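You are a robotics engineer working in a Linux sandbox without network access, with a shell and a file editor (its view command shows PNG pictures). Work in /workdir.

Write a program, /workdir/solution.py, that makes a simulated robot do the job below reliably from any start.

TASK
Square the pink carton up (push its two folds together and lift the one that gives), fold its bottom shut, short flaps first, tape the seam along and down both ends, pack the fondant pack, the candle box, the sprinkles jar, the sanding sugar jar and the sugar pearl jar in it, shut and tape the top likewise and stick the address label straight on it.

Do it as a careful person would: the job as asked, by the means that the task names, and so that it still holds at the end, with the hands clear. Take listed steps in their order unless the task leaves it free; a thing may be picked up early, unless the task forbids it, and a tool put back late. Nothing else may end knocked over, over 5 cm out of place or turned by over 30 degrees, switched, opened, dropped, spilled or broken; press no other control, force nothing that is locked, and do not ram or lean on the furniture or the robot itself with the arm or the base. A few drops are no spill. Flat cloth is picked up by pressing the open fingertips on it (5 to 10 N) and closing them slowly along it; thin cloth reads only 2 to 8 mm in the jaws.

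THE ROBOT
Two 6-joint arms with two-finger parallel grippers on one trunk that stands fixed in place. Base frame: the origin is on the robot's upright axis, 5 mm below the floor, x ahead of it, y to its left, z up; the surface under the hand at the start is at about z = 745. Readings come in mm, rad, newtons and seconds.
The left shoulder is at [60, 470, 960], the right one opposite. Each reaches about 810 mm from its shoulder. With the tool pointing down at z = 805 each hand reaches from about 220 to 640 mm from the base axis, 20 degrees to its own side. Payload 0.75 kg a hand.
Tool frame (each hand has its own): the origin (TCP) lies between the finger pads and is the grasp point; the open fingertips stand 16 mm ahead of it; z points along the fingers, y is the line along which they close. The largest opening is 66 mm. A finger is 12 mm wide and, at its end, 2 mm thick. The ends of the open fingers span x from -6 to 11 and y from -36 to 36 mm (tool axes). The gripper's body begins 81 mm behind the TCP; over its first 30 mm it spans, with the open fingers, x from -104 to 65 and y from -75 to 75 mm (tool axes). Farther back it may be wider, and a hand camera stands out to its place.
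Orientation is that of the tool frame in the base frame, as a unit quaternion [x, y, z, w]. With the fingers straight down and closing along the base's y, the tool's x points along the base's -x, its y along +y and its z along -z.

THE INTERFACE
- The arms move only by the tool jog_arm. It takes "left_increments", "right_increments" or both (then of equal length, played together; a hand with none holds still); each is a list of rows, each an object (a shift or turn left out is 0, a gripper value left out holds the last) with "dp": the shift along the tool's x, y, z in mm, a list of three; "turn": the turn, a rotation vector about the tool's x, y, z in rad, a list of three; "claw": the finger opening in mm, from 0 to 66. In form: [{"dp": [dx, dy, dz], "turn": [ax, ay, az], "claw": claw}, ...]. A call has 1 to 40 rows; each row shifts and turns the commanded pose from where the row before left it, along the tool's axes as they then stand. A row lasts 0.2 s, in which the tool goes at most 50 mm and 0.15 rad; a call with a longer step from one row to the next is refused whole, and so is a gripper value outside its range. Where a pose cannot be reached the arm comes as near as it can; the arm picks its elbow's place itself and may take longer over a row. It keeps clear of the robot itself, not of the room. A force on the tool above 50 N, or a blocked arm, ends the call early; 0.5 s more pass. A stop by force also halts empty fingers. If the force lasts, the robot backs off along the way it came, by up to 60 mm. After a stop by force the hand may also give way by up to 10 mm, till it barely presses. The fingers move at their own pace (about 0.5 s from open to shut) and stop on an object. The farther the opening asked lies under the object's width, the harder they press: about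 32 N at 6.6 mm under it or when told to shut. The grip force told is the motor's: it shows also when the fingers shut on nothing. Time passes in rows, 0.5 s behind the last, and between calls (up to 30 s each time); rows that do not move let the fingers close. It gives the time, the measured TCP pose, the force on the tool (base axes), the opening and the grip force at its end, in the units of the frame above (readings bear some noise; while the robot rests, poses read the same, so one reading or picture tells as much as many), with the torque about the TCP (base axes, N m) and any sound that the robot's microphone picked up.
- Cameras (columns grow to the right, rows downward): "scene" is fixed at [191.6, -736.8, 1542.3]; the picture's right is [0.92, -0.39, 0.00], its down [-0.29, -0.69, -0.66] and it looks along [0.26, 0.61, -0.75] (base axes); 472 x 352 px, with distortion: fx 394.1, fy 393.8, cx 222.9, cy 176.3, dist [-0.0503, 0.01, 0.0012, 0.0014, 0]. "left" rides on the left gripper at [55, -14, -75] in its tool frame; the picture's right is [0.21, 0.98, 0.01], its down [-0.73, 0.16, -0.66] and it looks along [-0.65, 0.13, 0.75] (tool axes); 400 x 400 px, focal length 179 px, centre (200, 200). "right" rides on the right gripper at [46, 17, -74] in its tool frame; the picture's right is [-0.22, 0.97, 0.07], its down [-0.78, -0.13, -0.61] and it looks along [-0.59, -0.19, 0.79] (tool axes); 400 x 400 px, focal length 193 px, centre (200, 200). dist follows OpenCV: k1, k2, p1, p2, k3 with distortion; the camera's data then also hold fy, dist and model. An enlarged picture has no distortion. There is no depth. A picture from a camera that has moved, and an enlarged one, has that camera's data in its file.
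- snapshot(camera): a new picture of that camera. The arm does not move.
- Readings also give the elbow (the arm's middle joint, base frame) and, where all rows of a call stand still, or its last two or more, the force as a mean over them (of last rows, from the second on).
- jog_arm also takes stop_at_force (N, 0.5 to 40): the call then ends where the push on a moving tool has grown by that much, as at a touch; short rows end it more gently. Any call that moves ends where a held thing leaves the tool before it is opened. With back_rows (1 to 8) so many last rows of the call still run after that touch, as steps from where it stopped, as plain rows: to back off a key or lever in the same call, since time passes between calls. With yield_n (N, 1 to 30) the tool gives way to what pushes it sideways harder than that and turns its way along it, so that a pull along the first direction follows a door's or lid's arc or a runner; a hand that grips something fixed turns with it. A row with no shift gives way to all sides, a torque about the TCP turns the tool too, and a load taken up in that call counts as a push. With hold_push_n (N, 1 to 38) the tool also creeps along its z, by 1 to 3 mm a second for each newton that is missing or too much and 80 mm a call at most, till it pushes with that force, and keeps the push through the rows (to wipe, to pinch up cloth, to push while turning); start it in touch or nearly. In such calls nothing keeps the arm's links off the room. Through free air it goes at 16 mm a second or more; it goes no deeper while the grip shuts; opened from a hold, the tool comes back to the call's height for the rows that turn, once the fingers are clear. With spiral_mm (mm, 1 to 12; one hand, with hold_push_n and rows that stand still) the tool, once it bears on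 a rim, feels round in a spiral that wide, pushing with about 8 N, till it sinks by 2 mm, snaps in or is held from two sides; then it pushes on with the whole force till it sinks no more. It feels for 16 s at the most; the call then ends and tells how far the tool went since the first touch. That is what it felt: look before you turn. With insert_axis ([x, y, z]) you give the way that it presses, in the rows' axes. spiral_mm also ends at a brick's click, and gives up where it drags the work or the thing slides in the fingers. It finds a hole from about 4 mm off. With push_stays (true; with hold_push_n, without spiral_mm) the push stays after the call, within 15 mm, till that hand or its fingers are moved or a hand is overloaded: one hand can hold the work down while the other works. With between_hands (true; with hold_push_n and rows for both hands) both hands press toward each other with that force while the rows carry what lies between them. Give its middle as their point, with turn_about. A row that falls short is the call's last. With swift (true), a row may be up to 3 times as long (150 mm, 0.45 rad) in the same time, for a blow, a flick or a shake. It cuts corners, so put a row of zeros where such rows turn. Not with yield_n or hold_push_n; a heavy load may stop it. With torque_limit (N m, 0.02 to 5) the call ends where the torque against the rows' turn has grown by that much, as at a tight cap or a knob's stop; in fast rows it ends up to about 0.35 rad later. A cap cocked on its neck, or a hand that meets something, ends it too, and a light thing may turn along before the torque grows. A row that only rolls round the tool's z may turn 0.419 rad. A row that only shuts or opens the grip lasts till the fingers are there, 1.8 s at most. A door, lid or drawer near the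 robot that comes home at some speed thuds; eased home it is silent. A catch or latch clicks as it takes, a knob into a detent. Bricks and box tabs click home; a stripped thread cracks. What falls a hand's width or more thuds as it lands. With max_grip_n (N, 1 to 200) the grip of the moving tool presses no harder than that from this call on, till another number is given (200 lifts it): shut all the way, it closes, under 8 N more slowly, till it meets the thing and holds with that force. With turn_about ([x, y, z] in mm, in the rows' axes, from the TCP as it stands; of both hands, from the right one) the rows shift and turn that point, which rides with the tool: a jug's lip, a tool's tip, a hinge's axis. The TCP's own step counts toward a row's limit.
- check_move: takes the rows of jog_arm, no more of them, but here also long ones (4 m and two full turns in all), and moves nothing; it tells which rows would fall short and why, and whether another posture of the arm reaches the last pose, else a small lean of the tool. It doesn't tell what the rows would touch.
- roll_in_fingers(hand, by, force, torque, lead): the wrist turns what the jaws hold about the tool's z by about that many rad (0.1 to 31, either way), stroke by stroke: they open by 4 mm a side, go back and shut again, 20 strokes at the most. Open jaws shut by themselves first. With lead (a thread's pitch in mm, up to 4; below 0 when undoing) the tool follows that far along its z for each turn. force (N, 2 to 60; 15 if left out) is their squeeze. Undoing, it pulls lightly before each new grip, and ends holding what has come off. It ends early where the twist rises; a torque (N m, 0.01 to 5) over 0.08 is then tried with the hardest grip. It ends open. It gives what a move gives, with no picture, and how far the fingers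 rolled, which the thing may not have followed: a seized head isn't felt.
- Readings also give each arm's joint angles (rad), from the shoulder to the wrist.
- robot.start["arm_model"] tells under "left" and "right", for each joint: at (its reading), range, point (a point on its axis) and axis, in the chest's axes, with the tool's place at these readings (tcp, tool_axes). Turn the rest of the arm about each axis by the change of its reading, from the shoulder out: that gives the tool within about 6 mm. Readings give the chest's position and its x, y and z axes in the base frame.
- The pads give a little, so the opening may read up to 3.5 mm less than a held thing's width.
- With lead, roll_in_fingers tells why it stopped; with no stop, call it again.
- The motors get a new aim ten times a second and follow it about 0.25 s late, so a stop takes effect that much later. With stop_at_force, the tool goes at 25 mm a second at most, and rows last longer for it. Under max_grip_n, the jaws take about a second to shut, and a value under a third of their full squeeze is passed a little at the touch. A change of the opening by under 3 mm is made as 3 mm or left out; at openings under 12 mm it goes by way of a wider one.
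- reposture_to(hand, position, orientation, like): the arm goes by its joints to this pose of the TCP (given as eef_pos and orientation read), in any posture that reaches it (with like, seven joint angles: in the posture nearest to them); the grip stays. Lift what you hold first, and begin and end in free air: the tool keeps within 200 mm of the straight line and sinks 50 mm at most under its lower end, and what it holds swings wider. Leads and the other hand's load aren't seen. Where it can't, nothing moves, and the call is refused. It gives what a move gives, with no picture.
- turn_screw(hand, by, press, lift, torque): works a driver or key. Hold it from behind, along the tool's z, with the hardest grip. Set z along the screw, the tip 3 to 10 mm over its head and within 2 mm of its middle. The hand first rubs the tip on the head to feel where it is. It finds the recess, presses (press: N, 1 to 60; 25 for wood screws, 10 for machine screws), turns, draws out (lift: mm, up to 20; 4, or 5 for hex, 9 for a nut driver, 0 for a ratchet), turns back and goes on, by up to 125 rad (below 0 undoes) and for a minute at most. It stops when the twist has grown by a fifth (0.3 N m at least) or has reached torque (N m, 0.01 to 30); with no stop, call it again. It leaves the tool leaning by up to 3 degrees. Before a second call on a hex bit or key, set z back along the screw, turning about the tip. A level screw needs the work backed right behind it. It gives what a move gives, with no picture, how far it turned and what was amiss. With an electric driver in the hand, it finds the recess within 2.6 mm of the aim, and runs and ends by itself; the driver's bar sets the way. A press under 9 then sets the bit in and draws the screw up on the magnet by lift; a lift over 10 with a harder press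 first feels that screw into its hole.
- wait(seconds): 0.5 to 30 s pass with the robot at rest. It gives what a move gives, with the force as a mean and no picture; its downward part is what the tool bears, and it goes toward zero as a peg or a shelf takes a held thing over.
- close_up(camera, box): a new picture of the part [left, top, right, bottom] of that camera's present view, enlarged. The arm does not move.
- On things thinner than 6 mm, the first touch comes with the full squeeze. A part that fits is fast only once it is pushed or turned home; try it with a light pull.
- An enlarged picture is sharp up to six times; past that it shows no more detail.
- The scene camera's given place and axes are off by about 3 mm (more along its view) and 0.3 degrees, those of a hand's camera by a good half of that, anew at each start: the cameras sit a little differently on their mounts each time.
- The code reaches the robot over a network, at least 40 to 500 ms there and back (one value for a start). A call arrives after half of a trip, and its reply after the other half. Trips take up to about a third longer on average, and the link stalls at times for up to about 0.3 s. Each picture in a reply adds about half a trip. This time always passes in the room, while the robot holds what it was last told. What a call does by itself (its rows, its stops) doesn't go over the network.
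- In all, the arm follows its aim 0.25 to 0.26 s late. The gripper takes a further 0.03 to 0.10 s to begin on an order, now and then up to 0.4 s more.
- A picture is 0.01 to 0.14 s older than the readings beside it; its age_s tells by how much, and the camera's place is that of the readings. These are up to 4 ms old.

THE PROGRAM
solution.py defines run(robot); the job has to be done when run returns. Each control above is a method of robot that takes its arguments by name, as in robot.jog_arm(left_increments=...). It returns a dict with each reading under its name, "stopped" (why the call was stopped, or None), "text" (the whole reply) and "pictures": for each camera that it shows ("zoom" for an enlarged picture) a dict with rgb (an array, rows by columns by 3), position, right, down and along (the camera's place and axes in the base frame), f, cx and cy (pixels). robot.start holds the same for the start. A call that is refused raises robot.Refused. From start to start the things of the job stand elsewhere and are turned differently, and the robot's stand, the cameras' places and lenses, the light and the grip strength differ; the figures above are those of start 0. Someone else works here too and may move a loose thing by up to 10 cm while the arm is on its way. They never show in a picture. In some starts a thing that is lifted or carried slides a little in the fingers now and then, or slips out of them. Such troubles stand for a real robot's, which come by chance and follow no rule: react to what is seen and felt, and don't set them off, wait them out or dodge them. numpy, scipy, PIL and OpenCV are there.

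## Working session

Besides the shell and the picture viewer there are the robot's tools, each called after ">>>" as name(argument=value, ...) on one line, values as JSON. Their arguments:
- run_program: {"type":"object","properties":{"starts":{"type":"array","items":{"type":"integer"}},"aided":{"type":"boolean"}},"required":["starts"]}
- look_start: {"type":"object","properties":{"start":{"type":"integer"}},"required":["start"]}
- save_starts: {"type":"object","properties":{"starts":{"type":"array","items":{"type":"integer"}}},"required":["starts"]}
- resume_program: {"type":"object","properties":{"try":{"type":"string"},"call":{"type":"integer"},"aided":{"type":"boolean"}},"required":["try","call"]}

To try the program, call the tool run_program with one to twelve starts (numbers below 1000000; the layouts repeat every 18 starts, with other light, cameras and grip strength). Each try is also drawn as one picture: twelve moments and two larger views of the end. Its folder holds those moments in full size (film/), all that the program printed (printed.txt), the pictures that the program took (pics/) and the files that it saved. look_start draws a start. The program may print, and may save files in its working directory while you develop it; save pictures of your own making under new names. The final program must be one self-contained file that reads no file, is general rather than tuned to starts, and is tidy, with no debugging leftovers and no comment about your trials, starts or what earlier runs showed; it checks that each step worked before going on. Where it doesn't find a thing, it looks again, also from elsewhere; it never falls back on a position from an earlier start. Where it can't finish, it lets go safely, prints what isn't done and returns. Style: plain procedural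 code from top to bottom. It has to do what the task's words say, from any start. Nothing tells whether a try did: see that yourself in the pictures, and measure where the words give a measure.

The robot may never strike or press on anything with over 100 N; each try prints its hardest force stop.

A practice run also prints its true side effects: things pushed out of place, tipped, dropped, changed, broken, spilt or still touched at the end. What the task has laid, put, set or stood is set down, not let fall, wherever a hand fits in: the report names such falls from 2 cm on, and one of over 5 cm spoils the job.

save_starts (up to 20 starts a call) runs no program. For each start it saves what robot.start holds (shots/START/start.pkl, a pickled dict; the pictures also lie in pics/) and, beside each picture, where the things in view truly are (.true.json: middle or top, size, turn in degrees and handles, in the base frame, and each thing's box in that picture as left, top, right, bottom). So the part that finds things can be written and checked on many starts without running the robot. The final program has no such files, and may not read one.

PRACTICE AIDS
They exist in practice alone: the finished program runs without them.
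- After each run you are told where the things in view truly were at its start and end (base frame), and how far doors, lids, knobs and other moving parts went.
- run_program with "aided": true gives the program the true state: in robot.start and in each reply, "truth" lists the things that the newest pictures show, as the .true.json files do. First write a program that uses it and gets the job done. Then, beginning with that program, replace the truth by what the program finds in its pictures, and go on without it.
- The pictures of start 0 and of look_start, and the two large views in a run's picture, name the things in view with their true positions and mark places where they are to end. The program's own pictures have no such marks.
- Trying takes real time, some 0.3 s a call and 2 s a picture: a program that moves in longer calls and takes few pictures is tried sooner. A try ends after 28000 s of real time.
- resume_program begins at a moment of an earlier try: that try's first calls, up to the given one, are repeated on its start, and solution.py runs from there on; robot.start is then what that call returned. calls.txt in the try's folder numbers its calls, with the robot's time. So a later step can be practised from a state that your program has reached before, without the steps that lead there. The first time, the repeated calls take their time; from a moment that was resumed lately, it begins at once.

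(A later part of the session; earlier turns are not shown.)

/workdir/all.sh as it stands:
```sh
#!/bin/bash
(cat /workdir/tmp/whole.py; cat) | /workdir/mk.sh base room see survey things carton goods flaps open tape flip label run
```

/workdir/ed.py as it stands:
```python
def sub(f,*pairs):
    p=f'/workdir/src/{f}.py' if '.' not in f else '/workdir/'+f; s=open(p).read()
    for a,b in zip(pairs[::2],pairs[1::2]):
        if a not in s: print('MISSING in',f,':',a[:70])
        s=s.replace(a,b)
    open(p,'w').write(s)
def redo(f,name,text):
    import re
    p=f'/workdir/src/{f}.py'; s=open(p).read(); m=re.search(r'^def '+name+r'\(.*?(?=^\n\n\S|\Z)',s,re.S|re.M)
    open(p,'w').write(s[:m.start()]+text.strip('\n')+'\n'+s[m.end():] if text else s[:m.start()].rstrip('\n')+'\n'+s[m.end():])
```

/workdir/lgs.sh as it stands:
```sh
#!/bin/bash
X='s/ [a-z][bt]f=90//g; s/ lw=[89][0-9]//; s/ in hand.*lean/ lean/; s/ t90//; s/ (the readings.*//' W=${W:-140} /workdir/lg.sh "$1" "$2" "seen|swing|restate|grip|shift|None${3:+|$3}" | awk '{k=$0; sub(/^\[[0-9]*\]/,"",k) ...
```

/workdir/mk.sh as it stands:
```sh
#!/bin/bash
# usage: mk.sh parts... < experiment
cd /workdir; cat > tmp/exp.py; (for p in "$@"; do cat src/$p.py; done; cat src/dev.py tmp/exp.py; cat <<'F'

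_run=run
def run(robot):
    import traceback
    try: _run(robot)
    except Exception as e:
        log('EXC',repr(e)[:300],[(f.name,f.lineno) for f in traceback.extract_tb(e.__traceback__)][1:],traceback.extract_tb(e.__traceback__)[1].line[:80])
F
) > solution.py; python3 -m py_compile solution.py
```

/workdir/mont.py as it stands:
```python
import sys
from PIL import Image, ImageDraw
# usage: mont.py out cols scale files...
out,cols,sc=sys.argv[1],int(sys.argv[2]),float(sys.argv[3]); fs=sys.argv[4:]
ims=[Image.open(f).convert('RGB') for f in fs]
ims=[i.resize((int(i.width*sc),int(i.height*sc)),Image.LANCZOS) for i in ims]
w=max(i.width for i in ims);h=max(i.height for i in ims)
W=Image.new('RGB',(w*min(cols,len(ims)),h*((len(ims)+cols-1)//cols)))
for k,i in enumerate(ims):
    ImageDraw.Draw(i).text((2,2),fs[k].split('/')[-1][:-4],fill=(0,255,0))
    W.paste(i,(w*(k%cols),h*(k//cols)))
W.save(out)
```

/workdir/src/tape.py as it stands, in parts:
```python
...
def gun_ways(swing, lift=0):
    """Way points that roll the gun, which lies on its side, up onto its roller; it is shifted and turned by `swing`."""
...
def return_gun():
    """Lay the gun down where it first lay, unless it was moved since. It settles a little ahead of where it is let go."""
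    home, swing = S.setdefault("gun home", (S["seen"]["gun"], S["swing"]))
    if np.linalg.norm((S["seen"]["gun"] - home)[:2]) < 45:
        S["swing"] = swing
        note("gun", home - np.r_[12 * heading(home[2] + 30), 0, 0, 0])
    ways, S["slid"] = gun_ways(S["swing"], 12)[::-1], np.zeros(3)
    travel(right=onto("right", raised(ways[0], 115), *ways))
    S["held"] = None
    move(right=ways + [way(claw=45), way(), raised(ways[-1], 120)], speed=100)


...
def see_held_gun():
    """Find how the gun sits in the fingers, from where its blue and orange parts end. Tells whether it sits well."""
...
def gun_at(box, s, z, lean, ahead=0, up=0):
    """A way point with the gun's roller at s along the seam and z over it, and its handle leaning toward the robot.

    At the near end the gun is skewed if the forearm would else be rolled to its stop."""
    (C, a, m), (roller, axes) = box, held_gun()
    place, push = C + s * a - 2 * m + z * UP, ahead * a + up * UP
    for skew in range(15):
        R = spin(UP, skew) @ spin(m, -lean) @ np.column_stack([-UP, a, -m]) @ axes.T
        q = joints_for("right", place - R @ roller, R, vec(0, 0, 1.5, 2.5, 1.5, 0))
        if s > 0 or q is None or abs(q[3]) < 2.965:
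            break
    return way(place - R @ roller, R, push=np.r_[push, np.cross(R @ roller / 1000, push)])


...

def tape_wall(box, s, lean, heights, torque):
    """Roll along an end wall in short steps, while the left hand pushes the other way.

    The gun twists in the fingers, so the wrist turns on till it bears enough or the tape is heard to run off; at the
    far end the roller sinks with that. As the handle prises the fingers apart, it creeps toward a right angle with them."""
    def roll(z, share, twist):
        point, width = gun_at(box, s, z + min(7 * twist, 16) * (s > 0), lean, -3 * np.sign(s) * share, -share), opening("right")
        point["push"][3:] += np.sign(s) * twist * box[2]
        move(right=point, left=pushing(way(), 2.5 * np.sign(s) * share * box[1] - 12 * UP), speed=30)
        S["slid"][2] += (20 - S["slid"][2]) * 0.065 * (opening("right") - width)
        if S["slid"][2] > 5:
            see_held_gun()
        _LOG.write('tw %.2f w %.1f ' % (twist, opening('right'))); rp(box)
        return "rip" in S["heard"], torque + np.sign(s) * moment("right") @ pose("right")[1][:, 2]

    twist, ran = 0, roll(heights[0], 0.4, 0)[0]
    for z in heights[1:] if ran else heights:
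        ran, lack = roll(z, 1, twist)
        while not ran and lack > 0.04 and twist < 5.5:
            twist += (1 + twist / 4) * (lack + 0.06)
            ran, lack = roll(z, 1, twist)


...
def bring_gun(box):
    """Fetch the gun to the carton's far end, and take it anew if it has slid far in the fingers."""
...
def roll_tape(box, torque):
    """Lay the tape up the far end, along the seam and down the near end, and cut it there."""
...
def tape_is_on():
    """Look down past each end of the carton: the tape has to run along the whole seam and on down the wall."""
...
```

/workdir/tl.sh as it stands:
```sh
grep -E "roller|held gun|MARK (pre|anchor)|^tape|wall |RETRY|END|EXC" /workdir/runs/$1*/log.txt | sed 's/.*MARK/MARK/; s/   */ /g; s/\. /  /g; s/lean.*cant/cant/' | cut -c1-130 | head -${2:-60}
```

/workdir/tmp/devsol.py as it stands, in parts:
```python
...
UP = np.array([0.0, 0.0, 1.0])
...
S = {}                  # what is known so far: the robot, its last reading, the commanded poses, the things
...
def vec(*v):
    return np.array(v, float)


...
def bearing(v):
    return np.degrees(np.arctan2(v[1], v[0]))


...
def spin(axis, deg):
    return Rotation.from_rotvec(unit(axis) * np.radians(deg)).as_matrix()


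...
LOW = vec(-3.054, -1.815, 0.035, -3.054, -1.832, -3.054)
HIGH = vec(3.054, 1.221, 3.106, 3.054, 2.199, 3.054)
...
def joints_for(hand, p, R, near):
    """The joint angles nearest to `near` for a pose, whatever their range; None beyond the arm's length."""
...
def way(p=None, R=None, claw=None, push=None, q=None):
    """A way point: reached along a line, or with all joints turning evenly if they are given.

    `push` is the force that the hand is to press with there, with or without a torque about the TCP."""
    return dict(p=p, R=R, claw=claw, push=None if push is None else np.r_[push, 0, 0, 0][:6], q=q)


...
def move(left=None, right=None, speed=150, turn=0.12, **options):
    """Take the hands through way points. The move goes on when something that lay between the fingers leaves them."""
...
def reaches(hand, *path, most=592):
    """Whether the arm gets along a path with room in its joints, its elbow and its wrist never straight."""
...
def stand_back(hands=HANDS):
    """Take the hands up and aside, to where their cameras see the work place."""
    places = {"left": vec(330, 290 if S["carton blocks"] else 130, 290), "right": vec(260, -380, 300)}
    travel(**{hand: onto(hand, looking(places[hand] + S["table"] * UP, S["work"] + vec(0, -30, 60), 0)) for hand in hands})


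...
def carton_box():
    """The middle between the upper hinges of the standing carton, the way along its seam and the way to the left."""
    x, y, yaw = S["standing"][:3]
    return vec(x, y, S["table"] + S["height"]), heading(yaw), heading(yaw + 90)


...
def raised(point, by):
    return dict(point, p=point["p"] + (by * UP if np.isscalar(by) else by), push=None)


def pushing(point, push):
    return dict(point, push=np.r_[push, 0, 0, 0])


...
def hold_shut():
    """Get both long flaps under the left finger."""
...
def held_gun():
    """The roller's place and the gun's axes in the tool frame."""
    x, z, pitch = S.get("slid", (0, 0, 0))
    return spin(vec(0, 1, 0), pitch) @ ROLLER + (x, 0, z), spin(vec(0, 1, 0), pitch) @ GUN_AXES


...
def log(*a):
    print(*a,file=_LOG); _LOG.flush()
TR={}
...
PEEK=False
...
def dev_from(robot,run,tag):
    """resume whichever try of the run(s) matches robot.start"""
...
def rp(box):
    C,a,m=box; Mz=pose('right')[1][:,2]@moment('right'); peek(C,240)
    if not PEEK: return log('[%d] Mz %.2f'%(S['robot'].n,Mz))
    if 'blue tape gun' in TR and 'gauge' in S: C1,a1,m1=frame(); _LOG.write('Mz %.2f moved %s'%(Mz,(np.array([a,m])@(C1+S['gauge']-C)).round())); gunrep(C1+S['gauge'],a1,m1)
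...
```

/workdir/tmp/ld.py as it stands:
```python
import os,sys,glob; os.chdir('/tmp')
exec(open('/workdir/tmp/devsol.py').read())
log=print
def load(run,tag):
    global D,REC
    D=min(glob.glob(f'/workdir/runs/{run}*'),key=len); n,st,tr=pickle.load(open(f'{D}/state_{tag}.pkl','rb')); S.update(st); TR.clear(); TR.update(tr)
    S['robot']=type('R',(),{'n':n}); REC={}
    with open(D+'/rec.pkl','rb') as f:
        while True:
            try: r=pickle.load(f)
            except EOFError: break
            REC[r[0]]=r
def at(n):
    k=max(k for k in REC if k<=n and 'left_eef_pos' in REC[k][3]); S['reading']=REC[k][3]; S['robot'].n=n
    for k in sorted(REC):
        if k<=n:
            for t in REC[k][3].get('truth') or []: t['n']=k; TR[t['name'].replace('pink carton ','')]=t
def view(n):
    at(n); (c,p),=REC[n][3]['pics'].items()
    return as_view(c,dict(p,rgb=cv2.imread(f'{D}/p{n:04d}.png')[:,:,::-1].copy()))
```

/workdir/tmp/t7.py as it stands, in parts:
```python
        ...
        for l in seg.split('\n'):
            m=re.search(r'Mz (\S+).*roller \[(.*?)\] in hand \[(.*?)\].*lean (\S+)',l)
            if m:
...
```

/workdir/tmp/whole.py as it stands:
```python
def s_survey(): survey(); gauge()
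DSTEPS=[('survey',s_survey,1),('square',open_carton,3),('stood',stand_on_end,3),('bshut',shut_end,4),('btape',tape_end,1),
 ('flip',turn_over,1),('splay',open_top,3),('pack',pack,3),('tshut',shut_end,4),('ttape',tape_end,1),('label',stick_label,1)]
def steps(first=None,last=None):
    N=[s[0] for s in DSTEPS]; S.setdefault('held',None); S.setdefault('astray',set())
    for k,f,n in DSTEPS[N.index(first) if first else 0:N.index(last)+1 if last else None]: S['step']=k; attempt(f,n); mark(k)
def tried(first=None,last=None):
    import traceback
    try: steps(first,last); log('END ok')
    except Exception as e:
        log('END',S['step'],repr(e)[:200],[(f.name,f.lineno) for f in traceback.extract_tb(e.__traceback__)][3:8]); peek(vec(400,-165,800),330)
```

```bash
cd /workdir && d=runs/172_start110; python3 mont.py tmp/a.png 4 1 $(ls $d/p021[4-7].png | tail -1) $d/p0323.png $d/p0326.png $d/p0331.png; cat > tmp/q.py <<'EOF'
exec(open('/workdir/tmp/ld.py').read())
load('172_start110','pre'); last=None
for k in sorted(REC):
    for t in REC[k][3].get('truth') or []:
        if 'gun' in t['name'] and t['centre'][2]<830 and str(t['centre'])!=last: last=str(t['centre']); print(k,t['centre'],t['yaw'],t['tilt'],t['handles'])
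EOF
python3 tmp/q.py; sed -n '/RETRY the right/,/^tape/p' $d/log.txt | cut -c1-160 | head -12; grep -n "gun" src/things.py src/survey.py src/goods.py | cut -c1-170; grep -n "def look_for" -A32 src/things.py
```

```text
214 [477.0, -517.0, 769.0] -41.0 0 [[394.0, -470.0, 769.0]]
218 [478.0, -517.0, 769.0] -42.0 0 [[397.0, -468.0, 769.0]]
286 [568.0, -607.0, 769.0] -25.0 180 [[491.0, -552.0, 769.0]]
328 [584.0, -609.0, 767.0] -22.0 176 [[504.0, -558.0, 761.0]]
407 [605.0, -608.0, 767.0] -23.0 176 [[527.0, -555.0, 761.0]]
504 [360.0, -288.0, 767.0] 176.0 176 [[452.0, -311.0, 761.0]]
RETRY the right arm does not reach [ 142. -125. 1036.]
[280] restate left [0 0 0 0 0 0] [ 0  1 -3 -6  5  3]
[281] restate right [0 0 0 0 0 0] [  0  -6 -11   1   5  -8]
  [283] heard: snap
[291] carton [ 424. -162.  -14.   88.   90.   87.   89.   85.] err [-0.6 -0.   0.1] 88 in 0.69 out 0.03 
[291]  TRUE bbf=90 fbf=90 lbf=90 rbf=90 btf=2 bw=92 lw=88 rw=88 carton:[ 402 -235  866] y-14 t90
[293] wall 1 ###############...........
[295] wall -1 #####.....................
tape [1.0, 1.0, 1.0, 0.64]
src/things.py:9:         "label": ("white", "sheet", (114, 76, 74.5), (0.01, 0.01, 1)), "gun": ("blue", "gun", (128, 20, 43.5), (0.01, 0.01, 0.01)),
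src/things.py:62:            "gun": [(square * (length, width) + (4, 0), 14.5, height), (circle * 75 + (132, 27), 54, 55)]}[shape]
src/things.py:81:    numbers[2] = numbers[2] if shape in ("gun", "lying jar") else wrap(numbers[2], 180)
src/things.py:86:                    "gun": ((132, 27, 29), (112, 112, 58))}.get(name, ((0, 0, height / 2), (length + 1.5, width + 1.5, height)))
src/things.py:87:    S["things"][name] = block(foot + axes @ middle, axes @ spin(vec(0, 1, 0), 26 * (name == "leaflet")), size, shape in ("jar", "gun"))
src/things.py:89:    if name == "gun":
src/things.py:102:    for yaw in range(-90, {"jar": -89, "gun": 270}.get(shape, 90), 10):
src/things.py:134:    if name not in ("leaflet", "gun") and (colour == "white" or sizes):
src/things.py:189:    for hand in ("right",) if name == "gun" else HANDS:
173:def look_for(name, hand):
174-    """Find a thing anew from where the hand is, or else from elsewhere. Tells whether the hand could stay."""
175-    views, just_found = [snap(hand), snap("scene")], S.pop("found", None) == name
176-    if seek(name, views):
177-        if KINDS[name][1] == "box":
178-            seek(name, [enlarged(views[0], S["things"][name]["centre"], 80)], 40)
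179-        return True
180-    if not just_found:
181-        search(name)
182-    return just_found
183-
184-
185-def search(name):
186-    """Look all over the table for a thing that has been moved or has fallen."""
187-    travel(**{hand: aloft(hand, *aimed(hand), 250) for hand in HANDS})
188-    stand_back()
189-    for hand in ("right",) if name == "gun" else HANDS:
190-        views = []
191-        for x, y in ((300, 330), (420, 200), (260, 40), (380, 60)):
192-            place = vec(x, SIDE[hand] * y - 170 * (hand == "right"), S["table"])
193-            travel(**{hand: onto(hand, looking(place + 330 * UP, place + (100, 0, 0), 0))})
194-            views.append(snap(hand))
195-        stand_back([hand])
196-        if seek(name, views + [snap("scene")], 2000, sides(name)):
197-            S["found"] = name
198-            return
199-    raise Failed(f"the {name} is not to be seen")
200-
201-
202-def find_table(views):
203-    """Note the table's tint, and which points of the plan lie on the table."""
204-    grid, plans = plan_grid(S["table"]), []
205-    S["wood"], S["bright"] = {}, {}
```

View /workdir/tmp/a.png

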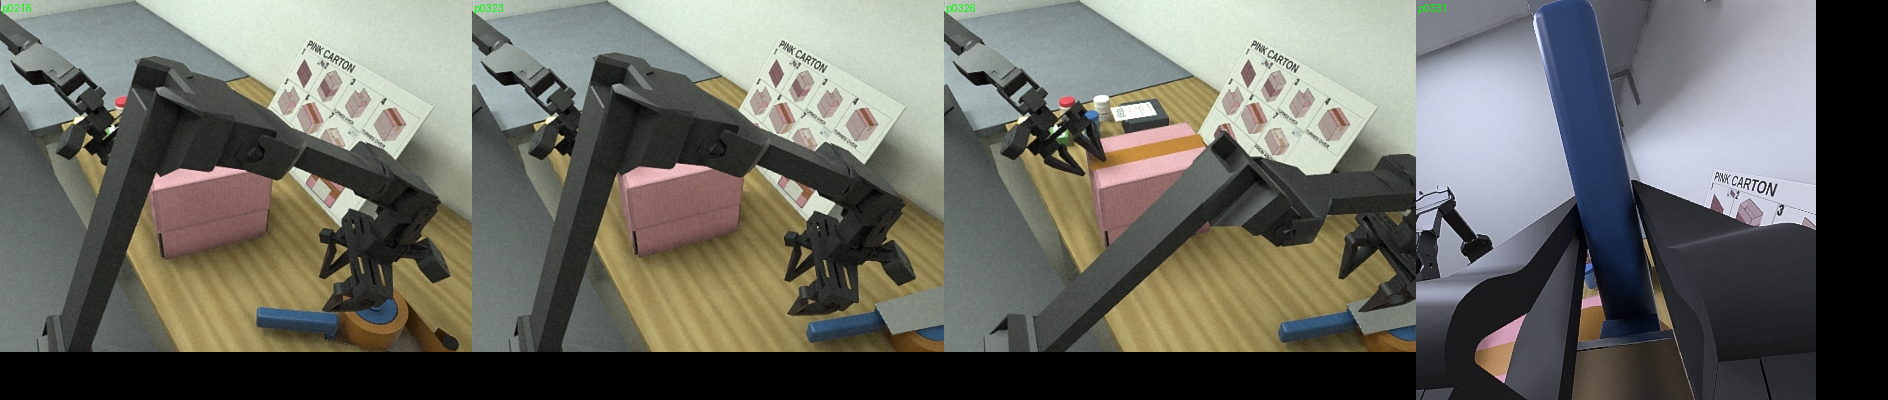

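```bash
cd /workdir && cat > tmp/e.py <<'EOF'
from ed import *
sub('tape','''        if S["slid"][2] > 5:
            see_held_gun()
''','',
'''    def roll(z, share, twist):
''','''    def roll(z, share, twist):
        if S["slid"][2] > 9:
            centre_roller(box, s + 10 * np.sign(s), z, lean)
''',
'''def tape_wall(''','''def centre_roller(box, *place):
    """If the gun has slid on, set its roller in line again at that place off the wall: dragged along it, it would slide more."""
    slid, off = S["slid"], gun_at(box, *place)
    see_held_gun()
    if abs(S["slid"][2] - slid[2]) < 2:
        S["slid"] = slid
    else:
        move(right=[off, gun_at(box, *place)], left=pushing(way(), -12 * UP), speed=30); rp(box)


def tape_wall(''',
'''    ways, S["slid"] = gun_ways(S["swing"], 12)[::-1], np.zeros(3)
''','''    ways, pitch = gun_ways(S["swing"], 12)[::-1], S.pop("slid", (0, 0, 0))[2]
    righted = [dict(point, R=point["R"] @ spin(vec(0, 1, 0), min(14 - pitch, 0))) for point in ways]
    ways = righted if reaches("right", raised(righted[0], 115), *righted, raised(righted[-1], 120)) else ways
    log('return', pitch, ways is righted)
''')
EOF
PYTHONPATH=. python3 tmp/e.py && cat > tmp/once.py <<'EOF'
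def run(robot):
    global PEEK
    dev_from(robot,'171_start','bshut')
    hold_shut(); box=carton_box(); bring_gun(box); PEEK=True; roll_tape(box,1.12); PEEK=False; stand_back(['left']); return_gun(); tape_is_on(); log('END',TR['blue tape gun'])
EOF
./all.sh < tmp/once.py
```

```text
(no output)
```

>>> resume_program(try="171_start110", call=192, aided=true)

```text
start 110: the program ran to its end; ended at 535 s after 96 calls; force stops 0; side effects: order carton back bottom is still touched; order gun is still touched; picture: runs/174_start110/film.png
truly, at the start (base frame, mm): fondant pack middle [385.0, 251.0, 756.0], turned -107.0 degrees; pink carton inside top [309.0, -130.0, 818.0], turned -96.0 degrees; candle box middle [335.0, 92.0, 752.0], turned -175.0 degrees; sprinkles jar middle [454.0, 344.0, 773.0], turned 17.0 degrees; sanding sugar jar middle [473.0, 228.0, 773.0], turned 97.0 degrees; sugar pearl jar middle [448.0, 120.0, 773.0], turned -7.0 degrees; address label middle [573.0, 160.0, 815.0], turned -107.0 degrees; pink carton left bottom flap middle [272.0, -91.0, 748.0], turned to 0.0 degrees (shut 90.0, open 0.0); label feeder middle [598.0, 152.0, 777.0], turned -107.0 degrees; pink carton front bottom flap middle [265.0, -126.0, 741.0], turned to 0.0 degrees (shut 90.0, open 0.0); pink carton left wall middle [357.0, -100.0, 748.0], turned to 2.0 degrees (shut 90.0, open 0.0); pink carton left top flap middle [442.0, -108.0, 748.0], turned to 0.0 degrees (shut 90.0, open 0.0); pink carton back bottom flap middle [250.0, -275.0, 751.0], turned to 0.0 degrees (shut 90.0, open 0.0); pink carton front top flap middle [442.0, -143.0, 741.0], turned to 0.0 degrees (shut 90.0, open 0.0); pink carton back wall middle [339.0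, -284.0, 751.0], turned to 178.0 degrees (shut 90.0, open 0.0); pink carton right bottom flap middle [251.0, -310.0, 744.0], turned to -0.0 degrees (shut 90.0, open 0.0)
truly, at the end (base frame, mm): pink carton middle [395.0, -242.0, 866.0], turned -16.0 degrees; pink carton inside top [416.0, -168.0, 911.0], turned -16.0 degrees; sprinkles jar middle [454.0, 344.0, 773.0], turned 17.0 degrees; sanding sugar jar middle [473.0, 228.0, 773.0], turned 97.0 degrees; address label middle [573.0, 160.0, 815.0], turned -107.0 degrees; pink carton back wall middle [444.0, -96.0, 866.0], turned to 92.4 degrees (shut 90.0, open 0.0); pink carton back bottom flap middle [433.0, -133.0, 917.0], turned to 90.3 degrees (shut 90.0, open 0.0); blue tape gun middle [210.0, -127.0, 1011.0], turned -2.0 degrees; pink carton left bottom flap middle [348.0, -150.0, 913.0], turned to 90.0 degrees (shut 90.0, open 0.0); pink carton left wall middle [312.0, -138.0, 866.0], turned to 87.6 degrees (shut 90.0, open 0.0); pink carton front bottom flap middle [406.0, -205.0, 917.0], turned to 90.2 degrees (shut 90.0, open 0.0); pink carton right bottom flap middle [491.0, -188.0, 913.0], turned to 90.0 degrees (shut 90.0, open 0.0); pink carton left top flap middle [312.0, -138.0, 781.0], turned to -0.1 degrees (shut 90.0, open 0.0); pink carton right wall middle [527.0, -200.0, 866.0], turned to 87.6 degrees (shut 90.0, open 0.0); pink carton front top flap middle [395.0, -242.0, 777.0], turned to 0.2 degrees (shut 90.0, open 0.0); pink carton right top flap middle [527.0, -200.0, 781.0], turned to 0.3 degrees (shut 90.0, open 0.0)
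truly, parts that move: pink carton left bottom flap turns from 90 (shut) to 0 (open) degrees: 0 at the start, 0 to 90 on the way, 90 at the end; pink carton front bottom flap turns from 90 (shut) to 0 (open) degrees: 0 at the start, 0 to 90.3 on the way, 90.2 at the end; pink carton left wall turns from 90 (shut) to 0 (open) degrees: 2 at the start, 2 to 87.6 on the way, 87.6 at the end; pink carton left top flap turns from 90 (shut) to 0 (open) degrees: 0 at the start, -0.1 to 0 on the way, -0.1 at the end; pink carton back bottom flap turns from 90 (shut) to 0 (open) degrees: 0 at the start, 0 to 90.3 on the way, 90.3 at the end; pink carton front top flap turns from 90 (shut) to 0 (open) degrees: 0 at the start, -0.1 to 2.2 on the way, 0.2 at the end; pink carton back wall turns from 90 (shut) to 0 (open) degrees: 178 at the start, 92.4 to 178 on the way, 92.4 at the end; pink carton right bottom flap turns from 90 (shut) to 0 (open) degrees: -0 at the start, -0 to 90 on the way, 90 at the end
```

>>> resume_program(try="171_start149", call=188, aided=true)

```text
start 149: the program ran to its end; ended at 444 s after 84 calls; force stops 0; side effects: none; picture: runs/175_start149/film.png
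truly, at the start (base frame, mm): fondant pack middle [351.0, 80.0, 756.0], turned 67.0 degrees; pink carton inside top [488.0, -233.0, 820.0], turned -129.0 degrees; candle box middle [327.0, -70.0, 753.0], turned -95.0 degrees; sprinkles jar middle [473.0, -67.0, 778.0], turned -144.0 degrees; sanding sugar jar middle [361.0, 177.0, 778.0], turned -167.0 degrees; sugar pearl jar middle [435.0, 39.0, 778.0], turned 125.0 degrees; address label middle [580.0, -49.0, 817.0], turned -101.0 degrees; pink carton back wall middle [428.0, -378.0, 752.0], turned to 178.0 degrees (shut 90.0, open 0.0); pink carton back top flap middle [498.0, -434.0, 752.0], turned to 0.0 degrees (shut 90.0, open 0.0); pink carton right wall middle [406.0, -405.0, 746.0], turned to 2.0 degrees (shut 90.0, open 0.0); pink carton right top flap middle [472.0, -458.0, 746.0], turned to -0.0 degrees (shut 90.0, open 0.0); pink carton back bottom flap middle [359.0, -322.0, 752.0], turned to 0.0 degrees (shut 90.0, open 0.0); pink carton right bottom flap middle [340.0, -352.0, 746.0], turned to -0.0 degrees (shut 90.0, open 0.0); pink carton front top flap middle [592.0, -317.0, 743.0], turned to 0.0 degrees (shut 90.0, open 0.0); pink carton left wall middle [545.0, -234.0, 750.0], turned to 2.0 degrees (shut 90.0, open 0.0); pink carton front bottom flap middle [454.0, -205.0, 743.0], turned to 0.0 degrees (shut 90.0, open 0.0)
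truly, at the end (base frame, mm): pink carton middle [400.0, -241.0, 868.0], turned -19.0 degrees; fondant pack middle [351.0, 80.0, 756.0], turned 67.0 degrees; pink carton inside top [425.0, -168.0, 913.0], turned -19.0 degrees; candle box middle [465.0, 177.0, 753.0], turned -120.0 degrees; sprinkles jar middle [566.0, 177.0, 778.0], turned 174.0 degrees; sanding sugar jar middle [361.0, 177.0, 778.0], turned -167.0 degrees; sugar pearl jar middle [502.0, 97.0, 778.0], turned 123.0 degrees; address label middle [580.0, -49.0, 817.0], turned -101.0 degrees; pink carton front bottom flap middle [413.0, -205.0, 919.0], turned to 90.3 degrees (shut 90.0, open 0.0); pink carton left bottom flap middle [353.0, -142.0, 915.0], turned to 90.0 degrees (shut 90.0, open 0.0); pink carton back wall middle [444.0, -93.0, 868.0], turned to 87.7 degrees (shut 90.0, open 0.0); pink carton back bottom flap middle [431.0, -129.0, 919.0], turned to 90.3 degrees (shut 90.0, open 0.0); pink carton left wall middle [316.0, -131.0, 868.0], turned to 92.3 degrees (shut 90.0, open 0.0); pink carton right bottom flap middle [491.0, -192.0, 915.0], turned to 90.0 degrees (shut 90.0, open 0.0); pink carton front top flap middle [400.0, -240.0, 779.0], turned to 0.9 degrees (shut 90.0, open 0.0); pink carton back top flap middle [444.0, -94.0, 779.0], turned to 1.0 degrees (shut 90.0, open 0.0)
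truly, parts that move: pink carton back wall turns from 90 (shut) to 0 (open) degrees: 178 at the start, 45 to 178 on the way, 87.7 at the end; pink carton back top flap turns from 90 (shut) to 0 (open) degrees: 0 at the start, -8.1 to 2.8 on the way, 1 at the end; pink carton right wall turns from 90 (shut) to 0 (open) degrees: 2 at the start, 2 to 135 on the way, 92.3 at the end; pink carton right top flap turns from 90 (shut) to 0 (open) degrees: -0 at the start, -0 to -0 on the way, 0 at the end; pink carton back bottom flap turns from 90 (shut) to 0 (open) degrees: 0 at the start, -1.9 to 90.4 on the way, 90.3 at the end; pink carton right bottom flap turns from 90 (shut) to 0 (open) degrees: -0 at the start, -0 to 154.6 on the way, 90 at the end; pink carton front top flap turns from 90 (shut) to 0 (open) degrees: 0 at the start, -1.3 to 9.9 on the way, 0.9 at the end; pink carton left wall turns from 90 (shut) to 0 (open) degrees: 2 at the start, 2 to 135 on the way, 92.3 at the end
```

```bash
cd /workdir; sh tl.sh 174 70 | sed -n '12,70p' | cut -c1-110; grep ^return runs/174*/log.txt; sh tl.sh 175 | tail -n +9 | cut -c1-110
```

```text
Mz -1.08 moved [ 0  -0.] roller [128.5 2.7 -18.5] in hand [-11  37  11.] [ -0.3 -17.3 -10.1] cant 0.8
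Mz -1.05 moved [ 0  -0.] roller [127.8 0.7 -17.2] in hand [-11  38  11.] [ 1.6 -17.1 -10.4] cant 0.4
Mz -1.10 moved [ 0  -0.] roller [127.4 2.3 -15.9] in hand [-12  40  13.] [ -1  -16.8 -11.1] cant 0.9
Mz -1.12 moved [ 0  -0.] roller [127.4 1.2 -4.9] in hand [-12  41  13.] [ -0.5 -16.8 -11.5] cant 0.9
Mz -0.03 moved [ 0  -0.] roller [148.2 39.9 22.1] in hand [-21  21  49.] [-8  -7.5 -6.3] cant -7.7
[253] held gun [-3.2 -1.1 14.3] err [ 5.6 -20.9 -3.7] 14 twist -5.6
Mz 0.20 moved [ 0  -0.] roller [95.6 5.2 16.3] in hand [-21  15  48.] [-6.4 -7.4 -4.4] cant 0.1
[256] held gun [-3.6 -1.6 14.4] err [ 4.4 -15.1 -3.3] 16 twist -4.4
Mz 0.09 moved [ 0  -0.] roller [58.1 3.1 16.3] in hand [-20  14  48.] [-6  -7.4 -4.4] cant 0.7
Mz 0.14 moved [ 0  -0.] roller [56.7 2.1 16.4] in hand [-20  13  47.] [-3.4 -7.4 -3.9] cant 0.8
MARK anchor call 262 t 499.5 14:31:51
Mz 0.44 moved [ 0  -0.] roller [-137.2 25.8 -21.2] in hand [-20  -2  78.] [-6.1 1  0.8] cant -8.0
[266] held gun [-6.5 -0.4 22.1] err [-1.4 2.5 -5.8] 13 twist 0.6
Mz 0.22 moved [ 0  -0.] roller [-137.8 0.4 -13.7] in hand [-19  -2  78.] [-6.2 0.9 0.7] cant -5.0
Mz 0.42 moved [ 0  -0.] roller [-127.9 1.9 -17.5] in hand [-20  -4  80.] [-6.5 1.3 1.2] cant -5.1
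[271] held gun [-6.8 0.2 22.8] err [-0.9 3.5 -4.6] 14 twist 1.2
Mz 0.74 moved [ 0  -0.] roller [-129.6 21.6 -24.1] in hand [-17  -13  102.] [-1.4 8.7 4.5] cant -5.1
[274] held gun [-10.9 2.1 30.1] err [-7  13  -0.6] 13 twist 4.3
Mz 0.24 moved [ 0  -0.] roller [-148.6 -5  -18.6] in hand [-16  -14  101.] [-0.6 9.1 4.5] cant -1.1
Mz 0.98 moved [ 0  -0.] roller [-131.7 -6  -19.2] in hand [-16  -14  104.] [-0.9 9.4 4.8] cant -0.1
[279] held gun [-10.6 2.2 30.5] err [-7.4 14.5 -1.1] 17 twist 4.6
Mz 1.02 moved [ 0  -0.] roller [-132.1 -1.2 -17.5] in hand [-15  -16  107.] [-0.5 10.2 5.1] cant -0.2
[282] held gun [-10.3 2.6 31.3] err [-7.6 15.9 -1.1] 15 twist 4.9
Mz 1.05 moved [ 0  -0.] roller [-130.8 0.3 -18  ] in hand [-15  -20  107.] [ 0.1 10.8 6.4] cant -0.1
[285] held gun [-12.4 2.8 31.8] err [-9.6 20  0.3] 15 twist 6.6
Mz 1.04 moved [ 0  -0.] roller [-131.4 1.8 -27.2] in hand [-13  -22  109.] [-0.4 11.1 6.9] cant -0.2
[288] held gun [-10.4 2.7 32.2] err [-8.7 22.3 -0.7] 14 twist 6.9
EXC Failed('the right arm does not reach [ 138  -121  1033.]') [('run', 2516), ('roll_tape', 2095), ('tape_wal
Mz -0.97 moved [-1  -1.] roller [125.9 3.2 -6  ] in hand [-1  10  -2.] [ 0.4 -22.1 -3.6] cant 0.3
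Mz 0.02 moved [-1  0.] roller [140.6 0.2 27.4] in hand [-1  10  -1.] [ 0.4 -22  -3.6] cant 0.3
[233] held gun [ 0.7 1.6 -1.6] err [ 3.8 -10.3 -2  ] 16 twist -3.3
Mz 0.28 moved [-1  0.] roller [93.5 -1.4 16.5] in hand [ 1  5  -3.] [ 0.7 -22.6 -2  ] cant -0.1
[236] held gun [ 0.5 1.8 -2  ] err [ 1.9 -4.9 -1.2] 17 twist -1.2
Mz 0.25 moved [-1  0.] roller [50.9 0.2 16.3] in hand [ 2  6  -4.] [ 1.6 -22.7 -2.2] cant -0.0
Mz 0.25 moved [-1  3.] roller [46.3 -2.6 16.6] in hand [ 2  3  -5.] [ 3.1 -22.7 -1  ] cant -0.0
MARK anchor call 242 t 385.9 14:38:15
Mz 0.40 moved [-1  3.] roller [-129.8 -7.2 -14.5] in hand [ 2  5  -5.] [ 0.7 -22.7 -1.6] cant 1.3
Mz 0.60 moved [-1  2.] roller [-127.8 -3.6 -16.1] in hand [ 3  -4  -5.] [ -1  -23.1 0.5] cant -0.3
Mz 0.75 moved [-1  2.] roller [-129  -3.6 -17.4] in hand [ 4  -6  -4.] [ -0.9 -23.1 1.3] cant -0.0
Mz 1.03 moved [-1  2.] roller [-129.2 -2.8 -28.2] in hand [ 4  -8  -4.] [ -1.2 -23  1.9] cant -0.1
Mz 1.14 moved [-1  2.] roller [-128  -3.5 -28.2] in hand [ 4  -9  -5.] [ -1.2 -23.1 2  ] cant -0.3
Mz 1.14 moved [-1  2.] roller [-128.2 -5.3 -40.4] in hand [ 4  -11  -4.] [ -1.6 -23.1 2.7] cant -0.2
Mz 1.11 moved [-1  2.] roller [-128.6 -5.9 -49.8] in hand [ 4  -12  -5.] [ -1.5 -23.2 2.9] cant -0.1
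Mz -0.02 moved [-1  2.] roller [-202.1 -7.1 66.5] in hand [ 5  -14  -5.] [ -0.1 -23.2 3.6] cant 1.0
[269] wall 1 .###############..........
[271] wall -1 ###############...........
tape [1.0, 1.0, 1.0, 1.0]
END {'name': 'blue tape gun', 'centre': [469.0, -619.0, 771.0], 'size': [307.0, 125.0, 58.0], 'yaw': -24.0, 't
```

```bash
cd /workdir && sed -n '/MARK anchor/,$p' runs/174*/log.txt | grep -E "roller|heard" | sed 's/.*roller/r/; s/in hand.*lean/lean/' | cut -c1-100; cp solution.py tmp/devsol.py; cat > tmp/q.py <<'EOF'
exec(open('/workdir/tmp/ld.py').read())
np.set_printoptions(precision=2,suppress=True,linewidth=160)
load('174_start110','anchor'); C,a,m=carton_box(); print(C,bearing(a),LOW,HIGH,S['offset']['right'])
for dz in (0,-75):
  for pitch in (0,10,15,20,25,30):
    S['slid']=vec(-pitch/3.5,0,pitch); roller,axes=held_gun(); out=f'{dz} {pitch}'
    for s,z,lean in ((-95,14,10),(-138,14,35),(-125,-13,57),(-125,-40,57),(-125,-40,50),(-130,-48,30)):
        w=gun_at((C+dz*UP,a,m),s,z,lean); q=joints_for('right',w['p'],w['R'],vec(0,0,1.5,2.5,1.5,0))
        out+=f' | sk{np.degrees((w["R"]@axes)[:,2]@a):.0f} {q[[2,3,4]] if q is not None else None}'
    print(out)
EOF
python3 tmp/q.py
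```

```text
  [263] heard: rip, rip, rip, rip
r [-137.2   25.8  -21.2] lean 55.2 skew 2.9 cant -8.0
r [-137.8    0.4  -13.7] lean 54.9 skew 2.4 cant -5.0
r [-127.9    1.9  -17.5] lean 54.7 skew 1.6 cant -5.1
r [-129.6   21.6  -24.1] lean 51.4 skew 9.2 cant -5.1
r [-148.6   -5.   -18.6] lean 51.4 skew 11.8 cant -1.1
r [-131.7   -6.   -19.2] lean 53.1 skew 10.7 cant -0.1
r [-132.1   -1.2  -17.5] lean 53.6 skew 11.9 cant -0.2
  [283] heard: rip
r [-130.8    0.3  -18. ] lean 53.3 skew 12.6 cant -0.1
r [-131.4    1.8  -27.2] lean 53.9 skew 13.1 cant -0.2
r', 2020), ('move', 282), ('plan_rows', 235), ('<genexpr>', 235), ('leg', 203)] hold_shut(); box=car
[ 420.16 -169.82  917.3 ] -16.116508209491577 [-3.05 -1.81  0.04 -3.05 -1.83 -3.05] [3.05 1.22 3.11 3.05 2.2  3.05] [ 0.   -0.01 -0.   -0.02 -0.02  0.07]
0 0 | sk0 [2.32 2.38 1.29] | sk-0 [2.51 2.53 1.19] | sk-0 [2.6  2.57 1.3 ] | sk-0 [2.61 2.58 1.41] | sk-0 [2.59 2.56 1.41] | sk0 [2.54 2.53 1.44]
0 10 | sk-0 [2.3  2.24 1.05] | sk-0 [2.51 2.6  0.87] | sk-0 [2.63 2.83 1.06] | sk-0 [2.65 2.85 1.2 ] | sk-0 [2.64 2.78 1.15] | sk0 [2.57 2.6  1.14]
0 15 | sk0 [2.28 2.15 0.93] | sk-0 [2.5  2.65 0.71] | sk1 [2.64 2.94 0.95] | sk1 [2.67 2.96 1.09] | sk-0 [2.64 2.91 1.02] | sk0 [2.57 2.64 0.98]
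0 20 | sk0 [2.25 2.03 0.82] | sk-0 [2.47 2.72 0.54] | sk5 [2.66 2.94 0.85] | sk5 [2.69 2.96 0.99] | sk3 [2.65 2.93 0.9 ] | sk0 [2.56 2.68 0.81]
0 25 | sk-0 [2.21 1.89 0.73] | sk-0 [2.44 2.84 0.38] | sk9 [2.67 2.93 0.74] | sk9 [2.71 2.96 0.89] | sk6 [2.66 2.95 0.78] | sk0 [2.54 2.74 0.64]
0 30 | sk0 [2.17 1.7  0.65] | sk2 [2.41 2.83 0.24] | sk13 [2.68 2.91 0.63] | sk13 [2.73 2.95 0.78] | sk10 [2.66 2.91 0.66] | sk0 [2.5  2.82 0.47]
-75 0 | sk0 [2.38 2.41 1.5 ] | sk-0 [2.58 2.57 1.48] | sk-0 [2.6  2.59 1.59] | sk-0 [2.58 2.59 1.69] | sk-0 [2.58 2.56 1.68] | sk0 [2.54 2.53 1.7 ]
-75 10 | sk-0 [2.4  2.35 1.25] | sk-0 [2.61 2.7  1.19] | sk-0 [2.66 2.86 1.43] | sk-0 [2.65 2.87 1.55] | sk-0 [2.65 2.81 1.51] | sk0 [2.61 2.65 1.45]
-75 15 | sk0 [2.4  2.3  1.11] | sk-0 [2.62 2.77 1.03] | sk2 [2.69 2.94 1.34] | sk2 [2.68 2.95 1.47] | sk-0 [2.67 2.94 1.4 ] | sk0 [2.63 2.71 1.31]
-75 20 | sk0 [2.38 2.23 0.98] | sk-0 [2.61 2.86 0.87] | sk6 [2.73 2.94 1.26] | sk6 [2.72 2.95 1.4 ] | sk4 [2.7  2.93 1.3 ] | sk0 [2.64 2.78 1.15]
-75 25 | sk-0 [2.36 2.15 0.85] | sk1 [2.59 2.92 0.71] | sk10 [2.76 2.94 1.17] | sk10 [2.76 2.95 1.32] | sk7 [2.73 2.95 1.19] | sk0 [2.63 2.86 0.99]
-75 30 | sk0 [2.33 2.03 0.73] | sk3 [2.57 2.94 0.56] | sk14 [2.78 2.94 1.07] | sk14 [2.79 2.95 1.24] | sk11 [2.75 2.94 1.08] | sk0 [2.62 2.94 0.82]
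```

```bash
cd /workdir && sed -i 's/for skew in range(15):/for skew in range(25):/' src/tape.py && ./all.sh < tmp/once.py
```

```text
(no output)
```

>>> resume_program(try="171_start110", call=192, aided=true)

```text
start 110: the program ran to its end; ended at 591 s after 120 calls; force stops 0; side effects: none; picture: runs/176_start110/film.png
truly, at the start (base frame, mm): fondant pack middle [385.0, 251.0, 756.0], turned -107.0 degrees; pink carton inside top [309.0, -130.0, 818.0], turned -96.0 degrees; candle box middle [335.0, 92.0, 752.0], turned -175.0 degrees; sprinkles jar middle [454.0, 344.0, 773.0], turned 17.0 degrees; sanding sugar jar middle [473.0, 228.0, 773.0], turned 97.0 degrees; sugar pearl jar middle [448.0, 120.0, 773.0], turned -7.0 degrees; address label middle [573.0, 160.0, 815.0], turned -107.0 degrees; pink carton left bottom flap middle [272.0, -91.0, 748.0], turned to 0.0 degrees (shut 90.0, open 0.0); label feeder middle [598.0, 152.0, 777.0], turned -107.0 degrees; pink carton front bottom flap middle [265.0, -126.0, 741.0], turned to 0.0 degrees (shut 90.0, open 0.0); pink carton left wall middle [357.0, -100.0, 748.0], turned to 2.0 degrees (shut 90.0, open 0.0); pink carton left top flap middle [442.0, -108.0, 748.0], turned to 0.0 degrees (shut 90.0, open 0.0); pink carton back bottom flap middle [250.0, -275.0, 751.0], turned to 0.0 degrees (shut 90.0, open 0.0); pink carton front top flap middle [442.0, -143.0, 741.0], turned to 0.0 degrees (shut 90.0, open 0.0); pink carton back wall middle [339.0, -284.0, 751.0], turned to 178.0 degrees (shut 90.0, open 0.0); pink carton right bottom flap middle [251.0, -310.0, 744.0], turned to -0.0 degrees (shut 90.0, open 0.0)
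truly, at the end (base frame, mm): pink carton middle [395.0, -243.0, 866.0], turned -16.0 degrees; fondant pack middle [385.0, 251.0, 756.0], turned -107.0 degrees; pink carton inside top [416.0, -169.0, 911.0], turned -16.0 degrees; candle box middle [347.0, 369.0, 752.0], turned 151.0 degrees; sprinkles jar middle [454.0, 344.0, 773.0], turned 17.0 degrees; sanding sugar jar middle [473.0, 228.0, 773.0], turned 97.0 degrees; sugar pearl jar middle [542.0, 294.0, 773.0], turned -37.0 degrees; address label middle [573.0, 160.0, 815.0], turned -107.0 degrees; pink carton front bottom flap middle [406.0, -206.0, 917.0], turned to 90.2 degrees (shut 90.0, open 0.0); pink carton left bottom flap middle [348.0, -151.0, 913.0], turned to 90.0 degrees (shut 90.0, open 0.0); pink carton left wall middle [312.0, -139.0, 866.0], turned to 87.6 degrees (shut 90.0, open 0.0); pink carton back wall middle [443.0, -97.0, 866.0], turned to 92.4 degrees (shut 90.0, open 0.0); pink carton back bottom flap middle [433.0, -134.0, 917.0], turned to 90.3 degrees (shut 90.0, open 0.0); pink carton right bottom flap middle [490.0, -189.0, 913.0], turned to 90.0 degrees (shut 90.0, open 0.0); pink carton front top flap middle [395.0, -242.0, 777.0], turned to 0.6 degrees (shut 90.0, open 0.0); pink carton left top flap middle [312.0, -139.0, 781.0], turned to -0.1 degrees (shut 90.0, open 0.0)
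truly, parts that move: pink carton left bottom flap turns from 90 (shut) to 0 (open) degrees: 0 at the start, 0 to 90 on the way, 90 at the end; pink carton front bottom flap turns from 90 (shut) to 0 (open) degrees: 0 at the start, 0 to 90.3 on the way, 90.2 at the end; pink carton left wall turns from 90 (shut) to 0 (open) degrees: 2 at the start, 2 to 87.6 on the way, 87.6 at the end; pink carton left top flap turns from 90 (shut) to 0 (open) degrees: 0 at the start, -0.1 to 0 on the way, -0.1 at the end; pink carton back bottom flap turns from 90 (shut) to 0 (open) degrees: 0 at the start, 0 to 90.3 on the way, 90.3 at the end; pink carton front top flap turns from 90 (shut) to 0 (open) degrees: 0 at the start, -0.3 to 2.2 on the way, 0.6 at the end; pink carton back wall turns from 90 (shut) to 0 (open) degrees: 178 at the start, 92.4 to 178 on the way, 92.4 at the end; pink carton right bottom flap turns from 90 (shut) to 0 (open) degrees: -0 at the start, -0 to 90.1 on the way, 90 at the end
```

```bash
cd /workdir; cat > tn.sh <<'EOF'
sed -n '/MARK anchor/,$p' /workdir/runs/$1*/log.txt | grep -E "roller|heard|^tape|wall |^return|END|EXC|RETRY" | sed 's/moved.*roller/r/; s/in hand \[[^]]*\]//; s/   */ /g' | cut -c1-${2:-150}
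EOF
sh tn.sh 176
```

```text
 [262] heard: rip, rip, rip
Mz 0.39 r [-138.2 16.9 -18.8] [-6.5 -0.9 0.6] lean 55.2 skew 1.3 cant -7.0
Mz 0.26 r [-138.8 2. -10.1] [-6.6 -0.7 0.6] lean 54.8 skew 1.1 cant -6.0
Mz 0.45 r [-127.3 2.3 -12. ] [-6.5 -0.4 0.8] lean 55.3 skew 0.5 cant -5.2
Mz 0.49 r [-129.6 24.8 -21.1] [-0.9 8.1 4.8] lean 51.4 skew 9.4 cant -5.1
Mz 0.26 r [-150.8 -3.8 -17.2] [-1.6 8.3 4.6] lean 50.8 skew 11.0 cant -2.3
Mz 0.97 r [-130.8 -1.2 -14.1] [-0.7 8.9 5.3] lean 54.1 skew 11.4 cant -0.4
 [279] heard: rip
Mz 0.97 r [-131.1 0.6 -15.9] [-0.2 10. 7.7] lean 53.5 skew 11.5 cant -0.2
Mz 0.72 r [-130.6 2.2 -23. ] [-0.4 9.9 7.5] lean 54.7 skew 12.1 cant -0.4
Mz 0.28 r [-153.5 -2.8 -32.2] [-1.3 9.8 7.3] lean 48.5 skew 11.9 cant -2.2
 [287] heard: rip
Mz 1.26 r [-132. -1.3 -26.6] [-1. 10.2 10. ] lean 53.5 skew 12.7 cant -0.0
 [290] heard: rip
Mz 1.11 r [-131.6 1.2 -36.5] [-0.7 10.9 11.3] lean 53.5 skew 12.6 cant -0.2
Mz 1.00 r [-132.3 1.3 -45.2] [-0.6 11.1 11.4] lean 53.6 skew 13.2 cant -0.0
Mz 1.40 r [-132.3 1.3 -46.2] [-0.5 11. 12. ] lean 53.6 skew 13.2 cant -0.0
 [298] heard: snap
Mz 0.04 r [-232.9 9. 77.7] [-1.8 10.7 12.1] lean -12.2 skew -2.3 cant -0.7
return 30.310886487186444 True
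[309] wall 1 ###############...........
[311] wall -1 ###############...........
tape [1.0, 1.0, 1.0, 1.0]
END {'name': 'blue tape gun', 'centre': [477.0, -520.0, 769.0], 'size': [307.0, 125.0, 58.0], 'yaw': -40.0, 'tilt': 0, 'foot_top_z': [740.0, 798.0], '
```

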